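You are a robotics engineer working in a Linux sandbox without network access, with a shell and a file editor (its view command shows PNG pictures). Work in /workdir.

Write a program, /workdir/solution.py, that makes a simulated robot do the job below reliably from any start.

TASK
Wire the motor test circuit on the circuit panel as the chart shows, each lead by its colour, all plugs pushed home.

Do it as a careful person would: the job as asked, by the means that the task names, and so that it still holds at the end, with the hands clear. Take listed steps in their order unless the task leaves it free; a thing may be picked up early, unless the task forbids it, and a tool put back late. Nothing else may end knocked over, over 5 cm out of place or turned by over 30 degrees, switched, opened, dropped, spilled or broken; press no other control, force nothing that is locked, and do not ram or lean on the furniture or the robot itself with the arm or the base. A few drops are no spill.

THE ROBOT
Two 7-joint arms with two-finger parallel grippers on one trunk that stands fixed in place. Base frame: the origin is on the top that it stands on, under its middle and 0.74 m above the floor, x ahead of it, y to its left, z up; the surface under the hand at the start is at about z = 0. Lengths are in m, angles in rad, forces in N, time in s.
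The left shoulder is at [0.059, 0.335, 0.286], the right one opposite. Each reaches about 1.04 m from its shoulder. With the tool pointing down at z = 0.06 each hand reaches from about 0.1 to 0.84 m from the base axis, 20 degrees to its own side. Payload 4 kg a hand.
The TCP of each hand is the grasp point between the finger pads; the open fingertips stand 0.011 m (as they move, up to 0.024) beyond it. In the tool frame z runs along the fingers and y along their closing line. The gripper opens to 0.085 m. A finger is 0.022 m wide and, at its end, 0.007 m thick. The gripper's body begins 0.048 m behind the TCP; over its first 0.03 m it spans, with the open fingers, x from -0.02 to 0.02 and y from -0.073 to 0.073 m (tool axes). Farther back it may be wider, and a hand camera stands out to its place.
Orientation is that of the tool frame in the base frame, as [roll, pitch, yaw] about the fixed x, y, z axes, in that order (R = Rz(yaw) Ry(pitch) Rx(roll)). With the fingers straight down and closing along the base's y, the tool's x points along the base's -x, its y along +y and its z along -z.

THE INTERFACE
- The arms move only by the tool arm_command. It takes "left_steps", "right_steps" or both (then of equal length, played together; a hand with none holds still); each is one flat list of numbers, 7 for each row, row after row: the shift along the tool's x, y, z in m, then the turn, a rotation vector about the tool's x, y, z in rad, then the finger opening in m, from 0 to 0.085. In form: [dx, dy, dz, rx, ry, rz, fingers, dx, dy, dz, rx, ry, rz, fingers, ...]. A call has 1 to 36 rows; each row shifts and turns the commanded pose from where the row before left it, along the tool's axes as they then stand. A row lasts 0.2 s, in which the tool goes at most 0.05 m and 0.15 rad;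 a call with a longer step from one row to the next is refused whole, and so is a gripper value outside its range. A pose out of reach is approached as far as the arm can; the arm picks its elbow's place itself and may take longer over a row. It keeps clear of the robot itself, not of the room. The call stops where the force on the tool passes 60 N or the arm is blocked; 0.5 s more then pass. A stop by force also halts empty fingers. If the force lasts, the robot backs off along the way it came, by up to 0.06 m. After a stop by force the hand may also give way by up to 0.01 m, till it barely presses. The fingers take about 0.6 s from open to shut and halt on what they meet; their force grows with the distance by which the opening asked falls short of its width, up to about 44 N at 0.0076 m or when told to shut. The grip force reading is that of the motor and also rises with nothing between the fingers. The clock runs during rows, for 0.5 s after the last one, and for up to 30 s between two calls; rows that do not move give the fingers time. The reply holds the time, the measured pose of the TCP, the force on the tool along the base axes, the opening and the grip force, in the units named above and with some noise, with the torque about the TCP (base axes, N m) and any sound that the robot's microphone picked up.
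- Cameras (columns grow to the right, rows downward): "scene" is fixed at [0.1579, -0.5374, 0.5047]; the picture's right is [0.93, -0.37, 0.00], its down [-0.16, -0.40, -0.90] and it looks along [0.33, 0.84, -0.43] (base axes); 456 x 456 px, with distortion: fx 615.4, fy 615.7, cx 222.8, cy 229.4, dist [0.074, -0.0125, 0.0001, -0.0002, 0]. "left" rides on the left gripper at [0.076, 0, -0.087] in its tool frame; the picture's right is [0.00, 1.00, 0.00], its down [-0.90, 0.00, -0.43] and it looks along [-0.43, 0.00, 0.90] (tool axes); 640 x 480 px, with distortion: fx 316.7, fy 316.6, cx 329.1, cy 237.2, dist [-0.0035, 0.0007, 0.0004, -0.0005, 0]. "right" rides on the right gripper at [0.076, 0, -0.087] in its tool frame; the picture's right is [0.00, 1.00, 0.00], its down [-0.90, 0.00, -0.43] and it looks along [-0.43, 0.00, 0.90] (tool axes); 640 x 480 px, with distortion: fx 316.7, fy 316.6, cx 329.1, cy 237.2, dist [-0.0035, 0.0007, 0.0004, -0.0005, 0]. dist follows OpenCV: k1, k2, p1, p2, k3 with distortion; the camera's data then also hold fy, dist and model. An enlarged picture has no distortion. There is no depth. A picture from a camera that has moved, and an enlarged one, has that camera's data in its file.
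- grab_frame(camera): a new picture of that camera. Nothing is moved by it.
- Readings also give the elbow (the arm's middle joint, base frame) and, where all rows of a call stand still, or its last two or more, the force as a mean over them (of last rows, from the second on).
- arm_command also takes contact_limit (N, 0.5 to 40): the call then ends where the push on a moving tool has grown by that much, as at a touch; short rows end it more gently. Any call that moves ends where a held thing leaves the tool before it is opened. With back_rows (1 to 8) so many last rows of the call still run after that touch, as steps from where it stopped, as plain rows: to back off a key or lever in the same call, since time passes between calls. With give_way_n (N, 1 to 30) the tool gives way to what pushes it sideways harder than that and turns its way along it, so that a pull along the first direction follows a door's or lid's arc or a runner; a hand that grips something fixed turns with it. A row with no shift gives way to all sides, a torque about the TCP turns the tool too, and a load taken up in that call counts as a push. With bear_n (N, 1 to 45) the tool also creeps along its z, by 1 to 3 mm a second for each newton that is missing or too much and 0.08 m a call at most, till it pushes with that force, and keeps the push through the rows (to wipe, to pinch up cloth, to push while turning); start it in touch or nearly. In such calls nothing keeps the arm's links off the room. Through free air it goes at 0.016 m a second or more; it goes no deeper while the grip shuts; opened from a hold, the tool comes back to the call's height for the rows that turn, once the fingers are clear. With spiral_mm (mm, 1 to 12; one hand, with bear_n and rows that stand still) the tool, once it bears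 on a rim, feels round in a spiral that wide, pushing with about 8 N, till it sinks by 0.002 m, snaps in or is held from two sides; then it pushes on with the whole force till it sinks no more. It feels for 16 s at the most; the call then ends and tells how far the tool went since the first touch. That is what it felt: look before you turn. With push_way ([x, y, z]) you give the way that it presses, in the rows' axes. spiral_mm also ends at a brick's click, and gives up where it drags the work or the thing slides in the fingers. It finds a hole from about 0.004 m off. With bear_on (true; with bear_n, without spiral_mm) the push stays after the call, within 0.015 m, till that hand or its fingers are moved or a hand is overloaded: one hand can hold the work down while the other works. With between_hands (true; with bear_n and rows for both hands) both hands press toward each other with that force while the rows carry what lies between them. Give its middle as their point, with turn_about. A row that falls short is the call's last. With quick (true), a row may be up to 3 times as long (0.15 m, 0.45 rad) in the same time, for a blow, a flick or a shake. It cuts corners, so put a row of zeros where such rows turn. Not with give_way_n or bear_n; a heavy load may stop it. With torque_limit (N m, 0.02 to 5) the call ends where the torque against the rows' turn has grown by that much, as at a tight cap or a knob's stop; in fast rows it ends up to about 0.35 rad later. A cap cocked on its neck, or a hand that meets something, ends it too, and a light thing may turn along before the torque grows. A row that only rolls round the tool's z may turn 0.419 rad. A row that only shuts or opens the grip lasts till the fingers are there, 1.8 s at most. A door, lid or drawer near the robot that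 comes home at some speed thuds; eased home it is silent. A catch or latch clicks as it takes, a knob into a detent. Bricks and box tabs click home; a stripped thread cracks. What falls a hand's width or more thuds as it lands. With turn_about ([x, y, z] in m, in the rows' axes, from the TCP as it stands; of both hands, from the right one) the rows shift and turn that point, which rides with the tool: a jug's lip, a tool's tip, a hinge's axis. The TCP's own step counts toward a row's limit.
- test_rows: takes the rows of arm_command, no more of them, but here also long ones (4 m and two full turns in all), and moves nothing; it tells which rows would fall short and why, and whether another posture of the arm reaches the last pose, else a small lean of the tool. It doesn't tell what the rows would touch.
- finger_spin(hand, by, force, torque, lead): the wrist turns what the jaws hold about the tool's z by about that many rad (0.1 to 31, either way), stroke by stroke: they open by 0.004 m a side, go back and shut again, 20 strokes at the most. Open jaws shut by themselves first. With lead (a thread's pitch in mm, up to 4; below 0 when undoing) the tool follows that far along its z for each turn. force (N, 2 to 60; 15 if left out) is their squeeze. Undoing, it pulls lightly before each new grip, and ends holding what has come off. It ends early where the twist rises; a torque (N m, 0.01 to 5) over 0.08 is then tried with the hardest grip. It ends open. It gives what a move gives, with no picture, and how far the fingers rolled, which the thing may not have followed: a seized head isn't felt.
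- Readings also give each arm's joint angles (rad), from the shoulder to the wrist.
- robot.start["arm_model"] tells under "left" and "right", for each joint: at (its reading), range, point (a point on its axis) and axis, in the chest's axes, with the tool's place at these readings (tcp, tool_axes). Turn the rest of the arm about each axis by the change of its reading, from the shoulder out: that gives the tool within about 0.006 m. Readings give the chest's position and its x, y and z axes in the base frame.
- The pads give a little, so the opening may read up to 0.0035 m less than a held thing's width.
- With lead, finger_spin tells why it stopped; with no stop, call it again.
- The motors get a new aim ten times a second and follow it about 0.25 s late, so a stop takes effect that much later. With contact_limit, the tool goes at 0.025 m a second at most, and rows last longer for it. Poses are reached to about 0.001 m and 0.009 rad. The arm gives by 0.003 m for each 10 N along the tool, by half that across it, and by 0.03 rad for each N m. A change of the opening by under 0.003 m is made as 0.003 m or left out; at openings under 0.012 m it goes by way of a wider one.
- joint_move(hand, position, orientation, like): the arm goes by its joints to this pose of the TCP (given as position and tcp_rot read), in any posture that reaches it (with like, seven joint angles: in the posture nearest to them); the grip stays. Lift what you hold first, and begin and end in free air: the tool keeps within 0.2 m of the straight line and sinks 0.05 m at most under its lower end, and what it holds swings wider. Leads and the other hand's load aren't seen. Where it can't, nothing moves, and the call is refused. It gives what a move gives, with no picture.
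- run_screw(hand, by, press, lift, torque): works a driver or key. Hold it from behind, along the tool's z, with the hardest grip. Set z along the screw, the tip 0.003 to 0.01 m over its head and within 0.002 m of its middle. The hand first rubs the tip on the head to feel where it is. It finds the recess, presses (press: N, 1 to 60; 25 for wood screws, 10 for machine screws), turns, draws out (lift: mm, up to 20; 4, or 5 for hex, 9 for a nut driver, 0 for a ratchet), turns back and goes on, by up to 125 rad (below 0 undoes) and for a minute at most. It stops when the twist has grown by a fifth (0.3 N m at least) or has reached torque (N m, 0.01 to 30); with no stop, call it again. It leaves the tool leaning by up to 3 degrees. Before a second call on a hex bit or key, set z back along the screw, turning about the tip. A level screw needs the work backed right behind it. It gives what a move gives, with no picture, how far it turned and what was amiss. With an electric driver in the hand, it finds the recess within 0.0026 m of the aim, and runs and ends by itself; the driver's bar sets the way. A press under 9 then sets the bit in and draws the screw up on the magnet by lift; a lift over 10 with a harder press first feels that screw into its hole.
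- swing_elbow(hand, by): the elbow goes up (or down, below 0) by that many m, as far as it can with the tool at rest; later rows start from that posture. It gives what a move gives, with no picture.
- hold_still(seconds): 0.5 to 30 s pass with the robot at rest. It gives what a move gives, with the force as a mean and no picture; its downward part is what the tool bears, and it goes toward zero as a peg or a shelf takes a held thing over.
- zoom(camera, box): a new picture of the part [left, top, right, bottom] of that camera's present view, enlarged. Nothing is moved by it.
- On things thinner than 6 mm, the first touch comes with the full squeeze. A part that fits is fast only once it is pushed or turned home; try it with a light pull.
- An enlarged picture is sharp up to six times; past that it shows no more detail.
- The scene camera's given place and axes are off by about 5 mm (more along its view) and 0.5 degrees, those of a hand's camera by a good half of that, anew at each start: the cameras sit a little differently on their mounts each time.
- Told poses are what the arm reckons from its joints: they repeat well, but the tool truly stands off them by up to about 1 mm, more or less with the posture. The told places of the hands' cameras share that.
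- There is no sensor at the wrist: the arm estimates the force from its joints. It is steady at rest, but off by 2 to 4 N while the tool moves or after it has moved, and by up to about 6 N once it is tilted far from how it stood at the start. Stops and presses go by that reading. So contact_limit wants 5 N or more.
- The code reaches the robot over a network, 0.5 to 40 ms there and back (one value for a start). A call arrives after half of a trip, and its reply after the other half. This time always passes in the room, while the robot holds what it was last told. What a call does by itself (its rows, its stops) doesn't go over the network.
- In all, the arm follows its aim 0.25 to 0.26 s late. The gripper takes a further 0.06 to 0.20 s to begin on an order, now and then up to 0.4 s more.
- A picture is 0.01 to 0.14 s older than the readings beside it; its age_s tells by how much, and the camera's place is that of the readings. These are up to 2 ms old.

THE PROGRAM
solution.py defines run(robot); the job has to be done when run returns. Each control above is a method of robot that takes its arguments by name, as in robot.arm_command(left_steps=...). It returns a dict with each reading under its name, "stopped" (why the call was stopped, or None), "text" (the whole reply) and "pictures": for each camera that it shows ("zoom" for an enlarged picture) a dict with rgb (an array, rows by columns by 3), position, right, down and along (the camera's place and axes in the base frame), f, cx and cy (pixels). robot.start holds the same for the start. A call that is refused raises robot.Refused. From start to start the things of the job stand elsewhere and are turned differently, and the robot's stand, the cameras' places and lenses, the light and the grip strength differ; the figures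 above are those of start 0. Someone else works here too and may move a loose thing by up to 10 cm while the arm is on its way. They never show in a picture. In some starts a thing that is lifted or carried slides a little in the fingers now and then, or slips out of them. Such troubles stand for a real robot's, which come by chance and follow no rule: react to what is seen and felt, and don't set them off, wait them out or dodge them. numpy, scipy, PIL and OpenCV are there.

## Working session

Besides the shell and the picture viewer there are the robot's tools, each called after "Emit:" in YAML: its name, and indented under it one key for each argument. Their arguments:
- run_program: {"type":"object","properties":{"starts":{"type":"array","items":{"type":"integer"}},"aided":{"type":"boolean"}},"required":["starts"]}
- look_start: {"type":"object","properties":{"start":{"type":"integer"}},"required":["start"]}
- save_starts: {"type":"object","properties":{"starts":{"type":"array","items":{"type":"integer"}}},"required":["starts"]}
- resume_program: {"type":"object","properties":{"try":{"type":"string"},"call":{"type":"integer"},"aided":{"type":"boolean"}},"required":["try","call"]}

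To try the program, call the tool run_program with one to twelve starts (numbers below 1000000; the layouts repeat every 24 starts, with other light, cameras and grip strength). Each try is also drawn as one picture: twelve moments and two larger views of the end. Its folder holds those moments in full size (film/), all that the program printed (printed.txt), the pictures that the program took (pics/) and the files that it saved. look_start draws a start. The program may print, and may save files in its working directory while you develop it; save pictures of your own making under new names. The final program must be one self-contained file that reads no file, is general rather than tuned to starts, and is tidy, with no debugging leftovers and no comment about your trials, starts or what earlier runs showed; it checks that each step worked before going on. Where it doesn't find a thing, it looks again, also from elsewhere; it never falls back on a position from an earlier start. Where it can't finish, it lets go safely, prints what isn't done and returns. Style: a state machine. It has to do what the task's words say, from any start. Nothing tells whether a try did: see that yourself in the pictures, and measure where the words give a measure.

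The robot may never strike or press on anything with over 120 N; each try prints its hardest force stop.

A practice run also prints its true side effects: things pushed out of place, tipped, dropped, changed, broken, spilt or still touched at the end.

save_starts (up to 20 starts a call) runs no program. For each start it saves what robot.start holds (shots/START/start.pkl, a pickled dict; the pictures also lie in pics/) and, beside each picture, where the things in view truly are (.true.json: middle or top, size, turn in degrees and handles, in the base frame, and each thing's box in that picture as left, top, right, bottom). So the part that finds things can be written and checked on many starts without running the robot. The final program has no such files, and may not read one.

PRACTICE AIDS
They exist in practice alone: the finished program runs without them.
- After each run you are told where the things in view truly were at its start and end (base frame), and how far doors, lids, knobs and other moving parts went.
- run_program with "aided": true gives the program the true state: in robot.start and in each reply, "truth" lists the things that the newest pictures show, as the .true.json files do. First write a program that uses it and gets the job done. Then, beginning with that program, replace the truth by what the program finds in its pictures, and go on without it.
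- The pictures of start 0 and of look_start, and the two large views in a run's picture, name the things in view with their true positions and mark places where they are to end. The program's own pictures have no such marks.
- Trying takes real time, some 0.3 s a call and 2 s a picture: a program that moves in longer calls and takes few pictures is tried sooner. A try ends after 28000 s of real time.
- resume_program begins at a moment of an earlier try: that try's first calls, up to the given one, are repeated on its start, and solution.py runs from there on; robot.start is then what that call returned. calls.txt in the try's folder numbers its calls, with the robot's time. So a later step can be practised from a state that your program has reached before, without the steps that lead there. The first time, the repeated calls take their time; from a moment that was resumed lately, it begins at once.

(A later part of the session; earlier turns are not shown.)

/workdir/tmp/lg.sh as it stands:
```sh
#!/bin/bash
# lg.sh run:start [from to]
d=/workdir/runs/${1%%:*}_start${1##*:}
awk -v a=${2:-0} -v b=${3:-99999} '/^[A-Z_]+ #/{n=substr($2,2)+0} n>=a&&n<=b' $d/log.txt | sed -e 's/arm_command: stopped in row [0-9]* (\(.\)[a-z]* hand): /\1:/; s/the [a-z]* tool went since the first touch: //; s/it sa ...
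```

Emit:
run_program:
  starts: [4,8,10,11,14,15]
  aided: true

```text
start 4: the program ran to its end; ended at 1295 s after 697 calls; force stops 0; side effects: none; picture: runs/015_start4/film.png
truly, at the start (base frame, m): red patch lead middle [0.413, 0.403, 0.002]; red plug middle [0.31, 0.363, 0.006], turned -57.0 degrees; red plug middle [0.328, 0.334, 0.006], turned -57.0 degrees; yellow patch lead middle [0.528, 0.278, 0.002]; yellow plug middle [0.418, 0.267, 0.006], turned -75.0 degrees; yellow plug middle [0.427, 0.234, 0.006], turned -75.0 degrees; blue patch lead middle [0.362, 0.137, 0.002]; blue plug middle [0.256, 0.148, 0.006], turned -96.0 degrees; blue plug middle [0.252, 0.114, 0.006], turned -96.0 degrees; green patch lead middle [0.537, 0.065, 0.002]; green plug middle [0.445, 0.127, 0.006], turned -116.0 degrees; green plug middle [0.431, 0.097, 0.006], turned -116.0 degrees; wiring chart middle [0.542, -0.226, 0.133], turned -94.0 degrees; circuit panel middle [0.274, -0.093, 0.028], turned -101.0 degrees
truly, at the end (base frame, m): red patch lead middle [0.357, -0.062, 0.072]; red plug middle [0.302, -0.116, 0.05], turned 73.0 degrees; red plug middle [0.324, 0.002, 0.05], turned -64.0 degrees; yellow patch lead middle [0.275, -0.045, 0.083]; yellow plug middle [0.218, -0.065, 0.05], turned 22.0 degrees; yellow plug middle [0.308, -0.083, 0.05], turned -90.0 degrees; blue patch lead middle [0.175, -0.168, 0.063]; blue plug middle [0.202, -0.15, 0.05], turned 86.0 degrees; blue plug middle [0.211, -0.099, 0.05], turned 61.0 degrees; green patch lead middle [0.275, -0.139, 0.072]; green plug middle [0.195, -0.183, 0.05], turned 26.0 degrees; green plug middle [0.318, -0.032, 0.05], turned -85.0 degrees; teal t-shirt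 middle [0.283, -0.707, 0.044], its own corners (two of the hem, then the upper outer ends) [[0.274, -0.613, 0.004], [0.302, -0.717, 0.002], [0.154, -0.626, 0.012], [0.342, -0.638, 0.001]], the middle of its top edge [0.25, -0.817, 0.004], 12% lying open; calculator middle [0.57, -0.63, 0.01], turned -82.0 degrees
approach: the blue plug is not where it was seen
approach: the blue plug is not where it was seen
approach: the blue plug is not where it was seen
approach: the blue plug is not where it was seen
approach: the blue plug is not where it was seen
approach: the blue plug is not where it was seen
approach: the blue plug is not where it was seen
approach: the blue plug is not where it was seen
approach: the blue plug is not where it was seen
watch: no plug was found that a hand can take
approach: the green plug is not where it was seen
watch: no plug was found that a hand can take
inspect: the right hand did not arrive (stopped in row 12 (right hand): the arm was blocked (upper arm on some
not done: green plug in MOTOR -, check of MOTOR -
t=1295 calls=697

start 8: the program ran to its end; ended at 950 s after 438 calls; force stops 0; side effects: none; picture: runs/015_start8/film.png
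truly, at the start (base frame, m): red patch lead middle [0.514, 0.585, 0.002]; red plug middle [0.412, 0.626, 0.006], turned -103.0 degrees; red plug middle [0.404, 0.593, 0.006], turned -103.0 degrees; yellow patch lead middle [0.439, 0.469, 0.004]; yellow plug middle [0.356, 0.544, 0.006], turned -124.0 degrees; yellow plug middle [0.341, 0.515, 0.006], turned -126.0 degrees; blue patch lead middle [0.447, 0.509, 0.003]; blue plug middle [0.352, 0.458, 0.006], turned -50.0 degrees; blue plug middle [0.369, 0.429, 0.006], turned -53.0 degrees; green patch lead middle [0.364, 0.343, 0.002]; green plug middle [0.273, 0.406, 0.006], turned -116.0 degrees; green plug middle [0.258, 0.375, 0.006], turned -116.0 degrees; wiring chart middle [0.607, 0.049, 0.133], turned -91.0 degrees; circuit panel middle [0.298, 0.164, 0.028], turned -100.0 degrees
truly, at the end (base frame, m): red patch lead middle [0.374, 0.199, 0.127]; red plug middle [0.326, 0.142, 0.05], turned -173.0 degrees; red plug middle [0.345, 0.26, 0.05], turned -51.0 degrees; yellow patch lead middle [0.274, 0.219, 0.078]; yellow plug middle [0.241, 0.19, 0.053], turned -87.0 degrees; yellow plug middle [0.331, 0.176, 0.05], turned -40.0 degrees; blue patch lead middle [0.174, 0.146, 0.072]; blue plug middle [0.235, 0.157, 0.05], turned 67.0 degrees; blue plug middle [0.227, 0.106, 0.05], turned 140.0 degrees; green patch lead middle [0.264, 0.176, 0.069]; green plug middle [0.221, 0.072, 0.05], turned -158.0 degrees; green plug middle [0.34, 0.227, 0.05], turned -83.0 degrees; circuit panel middle [0.298, 0.164, 0.028], turned -99.0 degrees; wiring chart middle [0.607, 0.049, 0.133], turned -91.0 degrees
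done: all plugs are home
t=950 calls=438

start 10: the program ran to its end; ended at 771 s after 378 calls; force stops 0; side effects: none; picture: runs/015_start10/film.png
truly, at the start (base frame, m): red patch lead middle [0.308, 0.304, 0.002]; red plug middle [0.207, 0.26, 0.006], turned -58.0 degrees; red plug middle [0.225, 0.231, 0.006], turned -58.0 degrees; yellow patch lead middle [0.532, 0.288, 0.002]; yellow plug middle [0.425, 0.258, 0.006], turned -66.0 degrees; yellow plug middle [0.44, 0.227, 0.006], turned -66.0 degrees; blue patch lead middle [0.399, 0.187, 0.002]; blue plug middle [0.307, 0.248, 0.006], turned -114.0 degrees; blue plug middle [0.293, 0.217, 0.006], turned -115.0 degrees; green patch lead middle [0.492, 0.083, 0.002]; green plug middle [0.396, 0.138, 0.006], turned -111.0 degrees; green plug middle [0.384, 0.106, 0.006], turned -111.0 degrees; wiring chart middle [0.55, -0.173, 0.133], turned -90.0 degrees; circuit panel middle [0.238, -0.117, 0.028], turned -91.0 degrees
truly, at the end (base frame, m): red patch lead middle [0.241, -0.068, 0.069]; red plug middle [0.269, -0.134, 0.05], turned 65.0 degrees; red plug middle [0.27, -0.014, 0.05], turned -37.0 degrees; yellow patch lead middle [0.223, -0.148, 0.124]; yellow plug middle [0.177, -0.099, 0.05], turned 35.0 degrees; yellow plug middle [0.269, -0.1, 0.05], turned -104.0 degrees; blue patch lead middle [0.184, -0.207, 0.076]; blue plug middle [0.176, -0.185, 0.05], turned 83.0 degrees; blue plug middle [0.177, -0.133, 0.05], turned 79.0 degrees; green patch lead middle [0.205, -0.156, 0.069]; green plug middle [0.176, -0.219, 0.05], turned 92.0 degrees; green plug middle [0.269, -0.048, 0.05], turned -86.0 degrees; circuit panel middle [0.238, -0.117, 0.028],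 turned -91.0 degrees; wiring chart middle [0.55, -0.173, 0.133], turned -90.0 degrees
hand_over: the hands cannot meet
done: all plugs are home
t=771 calls=378

start 11: the program ran to its end; ended at 3517 s after 1433 calls; force stops 0; side effects: none; picture: runs/015_start11/film.png
truly, at the start (base frame, m): red patch lead middle [0.346, 0.35, 0.002]; red plug middle [0.237, 0.331, 0.006], turned -72.0 degrees; red plug middle [0.247, 0.299, 0.006], turned -72.0 degrees; yellow patch lead middle [0.467, 0.297, 0.002]; yellow plug middle [0.358, 0.276, 0.006], turned -70.0 degrees; yellow plug middle [0.369, 0.244, 0.006], turned -70.0 degrees; blue patch lead middle [0.357, 0.207, 0.002]; blue plug middle [0.248, 0.195, 0.006], turned -75.0 degrees; blue plug middle [0.256, 0.162, 0.006], turned -75.0 degrees; green patch lead middle [0.438, 0.13, 0.002]; green plug middle [0.328, 0.141, 0.006], turned -87.0 degrees; green plug middle [0.33, 0.107, 0.006], turned -87.0 degrees; circuit panel middle [0.225, -0.079, 0.028], turned -103.0 degrees; wiring chart middle [0.542, -0.206, 0.133], turned -91.0 degrees
truly, at the end (base frame, m): red patch lead middle [0.306, -0.065, 0.07]; red plug middle [0.279, 0.014, 0.05], turned -148.0 degrees; red plug middle [0.252, -0.103, 0.05], turned -95.0 degrees; yellow patch lead middle [0.301, 0.011, 0.045]; yellow plug middle [0.198, 0.091, 0.006], turned -115.0 degrees; yellow plug middle [0.259, -0.07, 0.05], turned -4.0 degrees; blue patch lead middle [0.199, -0.104, 0.07]; blue plug middle [0.151, -0.133, 0.05], turned -66.0 degrees; blue plug middle [0.162, -0.083, 0.05], turned 61.0 degrees; green patch lead middle [0.166, -0.059, 0.086]; green plug middle [0.143, -0.166, 0.05], turned 153.0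 degrees; green plug middle [0.271, -0.019, 0.05], turned 68.0 degrees; circuit panel middle [0.225, -0.079, 0.028], turned -103.0 degrees; wiring chart middle [0.542, -0.206, 0.133], turned -91.0 degrees
hand_over: the hands cannot meet
watch: no plug was found that a hand can take
watch: no plug was found that a hand can take
watch: no plug was found that a hand can take
approach: no grip was found for the plug
watch: no plug was found that a hand can take
watch: no plug was found that a hand can take
watch: no plug was found that a hand can take
watch: no plug was found that a hand can take
watch: no plug was found that a hand can take
watch: no plug was found that a hand can take
watch: no plug was found that a hand can take
watch: no plug was found that a hand can take
not done: yellow plug in METER +, check of METER +
t=3517 calls=1433

start 14: the program ran to its end; ended at 684 s after 359 calls; force stops 0; side effects: none; picture: runs/015_start14/film.png
truly, at the start (base frame, m): red patch lead middle [0.37, 0.43, 0.002]; red plug middle [0.265, 0.464, 0.006], turned -99.0 degrees; red plug middle [0.259, 0.43, 0.006], turned -99.0 degrees; yellow patch lead middle [0.468, 0.485, 0.002]; yellow plug middle [0.367, 0.528, 0.006], turned -104.0 degrees; yellow plug middle [0.358, 0.495, 0.006], turned -104.0 degrees; blue patch lead middle [0.581, 0.365, 0.002]; blue plug middle [0.498, 0.438, 0.006], turned -122.0 degrees; blue plug middle [0.48, 0.409, 0.006], turned -122.0 degrees; green patch lead middle [0.45, 0.39, 0.006]; green plug middle [0.341, 0.4, 0.006], turned -86.0 degrees; green plug middle [0.343, 0.366, 0.006], turned -86.0 degrees; wiring chart middle [0.603, 0.069, 0.133], turned -90.0 degrees; circuit panel middle [0.32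, 0.164, 0.028], turned -108.0 degrees
truly, at the end (base frame, m): red patch lead middle [0.416, 0.18, 0.101]; red plug middle [0.344, 0.135, 0.05], turned -162.0 degrees; red plug middle [0.378, 0.25, 0.05], turned -91.0 degrees; yellow patch lead middle [0.318, 0.212, 0.074]; yellow plug middle [0.265, 0.194, 0.05], turned 36.0 degrees; yellow plug middle [0.354, 0.168, 0.05], turned -60.0 degrees; blue patch lead middle [0.281, 0.113, 0.067]; blue plug middle [0.241, 0.112, 0.05], turned -26.0 degrees; blue plug middle [0.256, 0.161, 0.05], turned -43.0 degrees; green patch lead middle [0.279, 0.145, 0.077]; green plug middle [0.231, 0.079, 0.05], turned -47.0 degrees; green plug middle [0.368, 0.218, 0.05], turned 0.0 degrees; circuit panel middle [0.319, 0.161, 0.028], turned -107.0 degrees; wiring chart middle [0.603, 0.069, 0.133], turned -90.0 degrees
hand_over: the green plug is not offered well
done: all plugs are home
t=684 calls=359

start 15: the program ran to its end; ended at 864 s after 461 calls; force stops 3, the hardest at 65 N; side effects: none; picture: runs/015_start15/film.png
truly, at the start (base frame, m): red patch lead middle [0.393, 0.597, 0.002]; yellow patch lead middle [0.362, 0.322, 0.002]; yellow plug middle [0.271, 0.385, 0.006], turned -116.0 degrees; yellow plug middle [0.256, 0.354, 0.006], turned -116.0 degrees; blue patch lead middle [0.579, 0.451, 0.002]; blue plug middle [0.469, 0.461, 0.006], turned -87.0 degrees; blue plug middle [0.471, 0.427, 0.006], turned -87.0 degrees; green patch lead middle [0.573, 0.359, 0.002]; green plug middle [0.462, 0.364, 0.006], turned -84.0 degrees; green plug middle [0.466, 0.33, 0.006], turned -84.0 degrees; circuit panel middle [0.304, 0.165, 0.028], turned -96.0 degrees; wiring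 chart middle [0.591, 0.087, 0.133], turned -86.0 degrees
truly, at the end (base frame, m): red patch lead middle [0.367, 0.227, 0.095]; red plug middle [0.316, 0.164, 0.05], turned -145.0 degrees; yellow patch lead middle [0.257, 0.249, 0.076]; blue patch lead middle [0.244, 0.167, 0.067]; blue plug middle [0.228, 0.106, 0.05], turned -99.0 degrees; blue plug middle [0.224, 0.158, 0.05], turned 56.0 degrees; green patch lead middle [0.292, 0.155, 0.065]; green plug middle [0.23, 0.072, 0.05], turned -79.0 degrees; green plug middle [0.31, 0.25, 0.05], turned -70.0 degrees; circuit panel middle [0.284, 0.179, 0.028], turned -86.0 degrees; teal t-shirt middle [0.332, -0.457, 0.044], its own corners (two of the hem, then the upper outer ends) [[0.324, -0.363, 0.004], [0.352, -0.468, 0.002], [0.204, -0.376, 0.012], [0.392, -0.388, 0.001]], the middle of its top edge [0.3, -0.568, 0.004], 12% lying open; wiring chart middle [0.591, 0.087, 0.133], turned -86.0 degrees; calculator middle [0.62, -0.38, 0.01], turned -82.0 degrees
survey: the walls, the panel and the chart were not all found
hand_over: the left hand does not hold the yellow plug
lay_down: the left hand did not arrive (it fell short)
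lay_down: the left hand did not arrive (stopped in row 2 (left hand): the force on the tool passed its limit a
lay_down: the left hand did not arrive (stopped in row 2 (left hand): the force on the tool passed its limit a
lay_down: the left hand did not arrive (it fell short)
lay_down: the left hand did not arrive (it fell short)
hand_over: the yellow plug is not offered well
done: all plugs are home
t=864 calls=461
```

```bash
cd /workdir; W=700 bash tmp/lg.sh 015:8 | grep -v "^PICK\|^LET_STAND\|^APPR\|^HAND\|^WATCH" | tail -n 12; echo; W=400 bash tmp/lg.sh 015:15 | grep -v "^LET_STAND" | grep -B8 -A22 "does not hold"
```

```text
READ#27 |>> chart: red BATTERY + to SWITCH 2; yellow SWITCH 1 to METER +; green BATTERY - to MOTOR -; blue METER - to MOTOR +
INSERT#51 | panel [297.9 164.6] -99.7 | held [ 0.5 39.5] ang 5 moved [-0.4 1.1] 0 m 0.66 w 10.9 err [-0.6 -0. 1.1] tilt 90/2 | probe -0.3 -0.0 13.0 | feel True cam -175 0 13.0 | #60 r:sank ['[-0.0006, 0.0, -0.0111]', 'heard: snap'] | home True [-0.2 -0.2 1.4] F [ 0.3 -0.7 2.8]
INSERT#89 | panel [297.8 164.3] -99.8 | held [ 4.3 37.6] ang 17 moved [0.1 0.5] 3 m 0.60 w 11.2 err [ 0.2 -0.2 0.7] tilt 87/2 | #97 r:touch [] | probe -0.5 0.7 16.1 | #100 r:touch [] | probe 0.5 0.2 16.1 | probe -0.8 0.2 12.5 | feel True cam -10 0 12.5 | #104 r:sank ['[0.0016, 0.0, -0.0109]', 'heard: snap'] | home True [0. 0.5 0.9] F [ 0. -1.2 2.2]
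INSERT#129 | panel [298.1 163.9] -99.7 | held [ 3.7 34.8] ang 23 moved [-0.5 0.1] 3 m 0.64 w 10.9 err [-0.2 -0.9 0.7] tilt 87/2 | probe 0.4 0.4 12.6 | feel True cam -25 0 12.6 | #137 r:sank ['[0.0003, 0.0001, -0.0113]', 'heard: snap'] | home True [-0.3 0.4 0.9] F [ 0.3 -2. 3.6]
INSERT#160 | panel [298. 164.3] -99.7 | held [ 5.3 37.4] ang 19 moved [-0.4 -0.4] 1 m 0.72 w 10.9 err [ 0.6 -0.4 1.3] tilt 89/2 | probe -0.7 0.2 12.7 | feel True cam -10 0 12.7 | #168 r:sank ['[0.0016, 0.0005, -0.011]', 'heard: snap'] | home True [-0.1 0.4 1.1] F [-0.2 -1.3 2.3]
INSERT#190 | panel [297.9 164.6] -99.7 | held [ 4.6 37.7] ang 22 moved [0.1 1.2] 2 m 0.62 w 10.9 err [-0.7 0.2 0.5] tilt 89/4 | probe -0.8 0.0 12.2 | feel True cam -145 0 12.2 | #198 r:sank ['[-0.0016, -0.0007, -0.0108]', 'heard: snap'] | home True [-0. -0.3 0.5] F [0.7 0.6 0.8]
INSERT#219 | panel? [297.9 164.6] -99.7 | panel [297.9 164. ] -99.7 | held [ 2.9 38.2] ang 19 moved [-0.9 2.7] 1 m 0.31 w 10.9 err [-1.6 0. -1.4] tilt 89/2 | #230 r:touch [] | probe -0.4 -0.0 15.0 | #233 r:touch [] | probe 1.3 -0.1 15.2 | probe -2.4 0.3 11.5 | feel True cam -10 0 11.5 | #237 r:sank ['[0.0012, -0.0002, -0.0084]'] | #238 arm_command: ['[0.0003, -0.0002, -0.0001]'] | #239 arm_command: ['[0.0001, -0.0003, -0.0001]'] | home False [-1.6 0.4 1.4] F [-1. -0.2 6.8] | panel [298.1 164.4] -99.7 | held not seen | panel [298.1 164.3] -99.7 | held [ 3.3 36.4] ang 18 moved [ 0.4 -1.8] 2 m 0.60 w 10.9 err [-0.2 -0.1 -0.2] tilt 88/1 | probe -1.0 -0.0 12.8 | feel True cam -10 1 12.8 | #259 r:
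INSERT#321 | panel? [298.2 163.8] -99.3 | panel [298. 163.5] -99.4 | held [ 4.4 37.3] ang 22 moved [0.2 0.7] 2 m 0.71 w 10.9 err [-0.1 -0.2 0.9] tilt 89/0 | probe 0.4 -0.1 12.8 | feel True cam -144 0 12.8 | #333 r:sank ['[0.0005, 0.0005, -0.0068]'] | #334 arm_command: ['[0.0, 0.0, -0.0003]'] | #335 arm_command: ['[0.0001, 0.0003, -0.0001]'] | home False [0.8 0.9 4.8] F [-3. -1.6 6.7] | panel? [298. 163.5] -99.4 | panel [298.1 163.7] -99.4 | held [ 5. 37.3] ang 25 moved [0.6 0.1] 3 m 0.63 w 10.9 err [-0.1 0.3 0.3] tilt 87/2 | probe 0.2 0.0 12.4 | feel True cam -144 1 12.4 | #352 r:sank ['[-0.0004, 0.0009, -0.011]', 'heard: snap'] | home True [0.4 0.6 0.3] F [-0.5 -1.7 1.8]
INSERT#381 | panel [298. 164.] -99.5 | held [ 4.7 36.4] ang 14 moved [ 1.4 -1.1] 1 m 0.80 w 10.9 err [-0.4 -0.1 0.8] tilt 89/2 | probe -0.9 0.4 13.0 | feel True cam 171 0 13.0 | #390 r:sank ['[-0.0005, 0.0001, -0.0061]'] | #391 arm_command: ['[0.0001, 0.0001, -0.0005]'] | #392 arm_command: ['[0.0002, 0.0002, -0.0002]'] | home False [0.7 0. 5.2] F [-5.7 -1.4 6.4] | panel [297.9 164. ] -99.4 | held [ 6. 36.1] ang 18 moved [ 1.3 -0.3] 3 m 0.77 w 10.9 err [-0.4 0.6 0.4] tilt 86/8 | probe -1.5 0.4 12.4 | feel True cam 171 1 12.4 | #407 arm_command: ['[-0.0004, 0.0003, -0.0048]'] | #408 arm_command: ['[0.0, -0.0002, -0.0006]'] | #409 arm_command: ['[0.0, 0.0006, -0.0005]'] | home False [0.7 0.3 6.
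INSPECT#425 | make room left | panel [298.2 164.1] -99.2 | stands green 1.5 | stands green 1.5 | stands blue 2.0 | stands blue 2.0 | stands yellow 1.5 | stands yellow 5.0 | stands red -1.0 | stands red 1.5
RECOVER#436 |>> done: all plugs are home



SURVEY#0 | cpu 17 |>> survey: the walls, the panel and the chart were not all found
SURVEY#20 | cpu 8
CALIBRATE#32 | make room left | make room right | cal rms 0.041 [12, 12, 12, 12, 12, 12]
READ#46 | make room left |>> chart: red BATTERY + to SWITCH 2; yellow SWITCH 1 to METER +; green BATTERY - to MOTOR -; blue METER - to MOTOR +
WATCH#52 | yellow SWITCH 1 [0.248 0.357 0.006] az 155 el 0 m 0.55 ('left', 1, 20, 8, 0, 0.007) True {'r': 2, 'y': 2, 'g': 2, 'b': 2}
APPROACH#56 | make room right | [0.248 0.358 0.006] az 154 el 0 m 0.55 err [ 0.9 0.2 -0.5] tilt 0/90
PICK#59 | w 10.8
HAND_OVER#63 | meet [0.351 0.431 0.189] (0, 10) | held not seen | meet [0.375 0.429 0.187] (-60, 10) | held not seen | meet [0.354 0.432 0.19 ] (60, 10) |>> hand_over: the left hand does not hold the yellow plug
RECOVER#75
LAY_DOWN#77 |>> lay_down: the left hand did not arrive (it fell short)
RECOVER#78
LAY_DOWN#81 | #83 l:the force on the tool passed i [] |>> lay_down: the left hand did not arrive (stopped in row 2 (left hand): the force on the tool passed its limit at 65 N (the readings are from after the stop); the commanded pose is now the measured one)
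RECOVER#83
LAY_DOWN#85 | #87 l:the force on the tool passed i [] |>> lay_down: the left hand did not arrive (stopped in row 2 (left hand): the force on the tool passed its limit at 63 N (the readings are from after the stop); the commanded pose is now the measured one)
RECOVER#87
LAY_DOWN#89 |>> lay_down: the left hand did not arrive (it fell short)
RECOVER#91
LAY_DOWN#94 |>> lay_down: the left hand did not arrive (it fell short)
RECOVER#96 | #97 l:the force on the tool passed i []
LAY_DOWN#98 | #100 l:touch []
WATCH#102 | green BATTERY - [0.457 0.328 0.006] az -173 el 0 m 0.59 ('left', 1, 0, 0, 0, 0.007) True {'r': 2, 'y': 2, 'g': 2, 'b': 2}
APPROACH#107 | make room right | [0.457 0.329 0.006] az -174 el 0 m 0.58 err [ 0.6 0.3 -0.5] tilt 0/90
PICK#111 | w 10.8
HAND_OVER#115 | meet [0.36 0.393 0.186] (0, 20) | held [-5.3 20. ] ang 89 moved [-0.6 0.3] 1 m 0.62 w 10.8 err [ 0.1 -1.4 0.2] tilt 26/65
INSERT#126 | panel? [304.5 165. ] -96.2 | panel [284.9 178.9] -86.3 | panel [284.8 179.5] -86.4 | held [ 4.4 34.5] ang 22 moved [0.9 0.2] 2 m 0.65 w 10.8 err [ 0.2 -0.2 0.5] tilt 87/2 | #139 r:touch [] | probe -0.5 -0.4 16.0 | probe 0.3 0.1 12.9 | feel True cam -161 0 12.9 | #143 r:sank ['[0.0001, 0.0001, -0.0116]', 'heard: snap'] | home True [ 0.4 -0.1 0.3] F [-0.3 4.4 1.6]
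WATCH#145 | green MOTOR - [0.439 0.348 0.006] az 12 el -15 m 0.60 ('left', 1, 10, 0, 0, 0.007) True {'r': 2, 'y': 2, 'g': 1, 'b': 2}
APPROACH#149 | [0.439 0.348 0.006] az 12 el -15 m 0.57 err [-0.9 0.2 0.2] tilt 15/76
PICK#151 | w 10.8
HAND_OVER#155 | meet [0.36 0.405 0.189] (0, 20) | held [-4.6 21.7] ang 81 moved [0.3 0.8] 1 m 0.48 w 10.8 err [-0.4 -1.1 -0.4] tilt 25/67
INSERT#165 | panel [284.7 179.1] -86.4 | held [ 5.5 36.8] ang 20 moved [ 0.6 -0.5] 0 m 0.59 w 10.8 err [ 0.7 -0.5 0.5] tilt 89/2 | probe -0.0 0.2 12.6 | feel True cam 4 0 12.6 | #173 r:sank ['[0.0004, -0.0001, -0.0109]', 'heard: snap'] | home True [-0. 0.2 0.8] F [-0.7 5.1 1.5]
```

```bash
cd /workdir; ls; ls runs | tail -30; wc -l src/*.py; cat build.sh; cat dev.py
```

```text
build.sh
dev.py
exp1.py
exp2.py
exp3.py
exp4.py
exp5.py
exp6.py
exp7.py
exp8.py
lib0.py
pics
runs
shots
solution.py
src
start0
tmp
005_start0
006_start0
007_start0
008_start0
009_start0
010_start0
010_start11
010_start19
010_start21
010_start5
010_start9
011_start0
012_start0
012_start5
013_start0
013_start19
013_start5
013_start9
014_start1
014_start2
014_start3
014_start4
014_start6
014_start7
015_start10
015_start11
015_start14
015_start15
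015_start4
015_start8
   182 src/a_geometry.py
   182 src/b_arm.py
   313 src/c_vision.py
   264 src/d_plugs.py
   281 src/e_rig.py
   234 src/f_plans.py
   614 src/g_job.py
  2070 total
#!/bin/bash
# build.sh [dev]
cd /workdir; python - "$@" <<'P'
import glob,sys
s='\n\n\n'.join(open(f).read().strip('\n') for f in sorted(glob.glob('src/*.py')))+'\n'
for extra in sys.argv[1:]: s+=open(extra+'.py').read()
open('solution.py','w').write(s); compile(s,'solution.py','exec'); print(s.count('\n'),'lines')
P


# ---- development only
import time as _time, pickle as _pickle
np.set_printoptions(precision=3, suppress=True, linewidth=200)
_truth = {}
def _true_plug(job, colour, plug):
    T = [t for t in _truth.get('t') or [] if t['name'] == colour + ' plug']
    if not T: return ''
    t = min(T, key=lambda t: np.linalg.norm(plug.at(0.0095) - t['centre']))
    return 'err %s tilt %.0f/%s' % (((plug.at(0.0095) - t['centre']) * 1000).round(1), np.degrees(np.arcsin(abs(plug.axis[2]))), t.get('tilt'))
class _Spy:
    def __init__(s, robot): s.r = robot; s.n = 0; s.start = robot.start; s.Refused = robot.Refused
    def __getattr__(s, k):
        f = getattr(s.r, k)
        def g(**kw):
            s.n += 1; r = f(**kw)
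            if r.get('truth') is not None: _truth['t'] = r['truth']
            if r.get('stopped') or 'heard' in r.get('text', '') or 'bear_n' in kw:
                t = r['text']
                if 'blocked' in (r.get('stopped') or ''): _log('  joints', r['left_joint angles'], r['right_joint angles'], r['left_elbow'], r['right_elbow'])
                _log('  #%d %s: %s %s' % (s.n, k, (r.get('stopped') or '')[:60], [l[:70] for l in t.split('\n') if 'heard' in l or 'since' in l]))
            return r
        return g
_lines = []
def _log(*a):
    _lines.append(' '.join(str(x) for x in a)); open('log.txt', 'a').write(_lines[-1] + '\n')
_print = print
def print(*a):
    _log('>>', *a)
    if not str(a[0]).startswith('chart') and ' plug is in ' not in str(a[0]): _print(str(a[0])[:110])
def _wrap(name):
    f = getattr(Job, name)
    def g(self, *a):
        rig = self.rig; t0 = _time.process_time()
        _log('%s #%d t=%.0f' % (name.upper(), rig.robot.n, rig.reading['t']))
        _pickle.dump({k: v for k, v in self.__dict__.items() if k not in ('rig', 'planner', 'views')} | dict(mount=rig.mount, opening=rig.opening, state=name, reading={k: v for k, v in rig.reading.items() if k != 'pictures'}) if 0 else _state(self, name), open('state_%d.pkl' % rig.robot.n, 'wb'))
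        try: return f(self, *a)
        finally:
            if name == 'approach' and self.errand:
                e = self.errand; _log('  ', e.plug.front, 'az %.0f el %.0f m %.2f' % (azimuth(e.plug.axis), np.degrees(np.arcsin(e.plug.axis[2])), e.plug.match), _true_plug(self, e.colour, e.plug))
            if name == 'pick': _log('   w %.1f' % (rig.width(self.errand.pinch.hand) * 1000))
            if name == 'watch' and self.errand and self.errand.pinch:
                e = self.errand; _log('  ', e.colour, e.socket, e.plug.front, 'az %.0f el %.0f m %.2f' % (azimuth(e.plug.axis), np.degrees(np.arcsin(e.plug.axis[2])), e.plug.match), tuple(e.pinch.__dict__.values()), e.direct, {c[0]: len(p) for c, p in self.loose.items()})
            if _time.process_time() - t0 > 6: _log('   cpu %.0f' % (_time.process_time() - t0))
    g.__name__ = name; setattr(Job, name, g)
def _flat(x):
    if isinstance(x, (Plug, Pinch, Errand, Room)): return ('@', type(x).__name__, {k: _flat(v) for k, v in x.__dict__.items()})
    if isinstance(x, dict): return {k: _flat(v) for k, v in x.items()}
    if isinstance(x, list): return [_flat(v) for v in x]
    if isinstance(x, tuple): return tuple(_flat(v) for v in x)
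    return x
def _unflat(x):
    if isinstance(x, tuple) and len(x) == 3 and isinstance(x[0], str) and x[0] == '@': return globals()[x[1]](**{k: _unflat(v) for k, v in x[2].items()})
    if isinstance(x, dict): return {k: _unflat(v) for k, v in x.items()}
    if isinstance(x, list): return [_unflat(v) for v in x]
    if isinstance(x, tuple): return tuple(_unflat(v) for v in x)
    return x
def _state(job, name):
    rig = job.rig
    return _flat(dict(job={k: v for k, v in job.__dict__.items() if k not in ('rig', 'planner', 'views')}, mount=rig.mount, opening=rig.opening, state=name, n=rig.robot.n, model=rig.robot.start['arm_model'], reading={k: v for k, v in rig.reading.items() if k not in ('pictures', 'truth')}))
for _n in 'survey calibrate read watch approach pick hand_over insert let_stand lay_down recover inspect press'.split(): _wrap(_n)
def _after(cls, name, say):
    f = getattr(cls, name) if cls else globals()[name]
    def g(*a, **k):
        r = f(*a, **k); say(r, *a); return r
    setattr(cls, name, g) if cls else globals().__setitem__(name, g)
_mh = Job.measure_held
def _measure(self, first, *a):
    b = self.held; p = _mh(self, first, *a); h = self.held
    if not p: _log('   held not seen'); return p
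    _log('   held', (h.front * 1000).round(1)[::2], 'ang %.0f' % np.degrees(np.arctan2(h.axis[0], h.axis[2])), 'moved', ((h.front - b.front) * 1000).round(1)[::2], '%.0f' % angle_between(h.axis, b.axis), 'm %.2f' % p.match, 'w %.1f' % (self.rig.width(self.holder) * 1000), _true_plug(self, self.errand.colour, p)); return p
Job.measure_held = _measure
_after(None, 'calibrate', lambda r, *a: _log('   cal rms %.3f' % (r[2] * 1000), [int(np.isfinite(p).sum() // 2) for _, _, p in a[0]]))
_after(None, 'standing_height', lambda r, v, c, *a: _log('   stands', c, r if r is None else round(r * 1000, 1)))
_after(Job, 'relocate_panel', lambda r, s, *a: _log('   panel' + '?' * (not r), (s.room.panel[:2, 3] * 1000).round(1), '%.1f' % azimuth(s.room.panel[:3, 0])))
_after(Job, 'feel_in', lambda r, s, c, f: _log('   feel', r, 'cam %.0f' % c, f, '%.1f' % (s.held_height * 1000)))
_fi = Job.feel_in
def _feel(self, camera, n):
    play = Rig.play
    def play2(rig, hand, poses, **k):
        r = play(rig, hand, poses, **k)
        if k.get('contact_limit') == 7:
            d = rotate(place(rig.pose(hand), self.held.front) - self.room.socket(self.errand.socket), UP, -camera) * 1000
            _log('   probe %.1f %.1f %.1f' % tuple(d))
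        return r
    Rig.play = play2
    try: return _fi(self, camera, n)
    finally: Rig.play = play
Job.feel_in = _feel
_after(Job, 'push_home', lambda r, s, *a: _log('   home', bool(r), ((place(s.rig.pose(s.holder), s.held.front) - s.room.socket(s.errand.socket)) * 1000).round(1), 'F', s.rig.force(s.holder)))
_after(Rig, 'take_view', lambda r, s, h, *a: r or _log('   no view', h))
_after(Rig, 'make_room', lambda r, s, h, *a: _log('   make room', h))
_after(Planner, 'meeting', lambda r, s, g, *a: r and g.pose[2, 3] > 0 and s.rig.opening[g.hand] == 0 and _log('   meet', r.path[-1][:3, 3], tuple(r.takeover.__dict__.values())))
_play = Rig.play
def _play2(self, hand, poses, **k):
    a = self.stance(hand); o = self.stance(OTHER[hand]); r = _play(self, hand, poses, **k)
    if len(poses) > 4: _pickle.dump((self.robot.n, hand, a.joints, a.pose, np.array(poses), self.stance(hand).joints, r, o.joints), open('moves.pkl', 'ab'))
    return r
Rig.play = _play2
_look = Rig.look
def _look2(self, hand, *a):
    v = _look(self, hand, *a)
    _pickle.dump(dict(hand=hand, tool=v.tool, mount=self.mount[hand], screens=v.screens, f=v.focus, cx=v.middle[0], cy=v.middle[1], truth=_truth.get('t')), open('view_%d.pkl' % self.robot.n, 'wb')); return v
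Rig.look = _look2
Job.MOST_TROUBLES = 12
_RESUME = None
def run(robot):
    spy = _Spy(robot)
    if _RESUME:
        s = _unflat(_pickle.loads(__import__('base64').b64decode(_RESUME)))
        spy.start = {**s['reading'], **robot.start, 'arm_model': s['model']}; spy.n = s['n']
    job = Job(spy)
    if _RESUME:
        job.__dict__.update(s['job']); job.rig.room = job.planner.room = job.room; job.rig.mount = s['mount']; job.rig.opening = s['opening']
        job.survey = lambda: job.watch if s['state'] == 'watch' else getattr(job, s['state'])
    try: job.run()
    finally: _print('t=%.0f calls=%d' % (job.rig.reading['t'], job.rig.robot.n))
```

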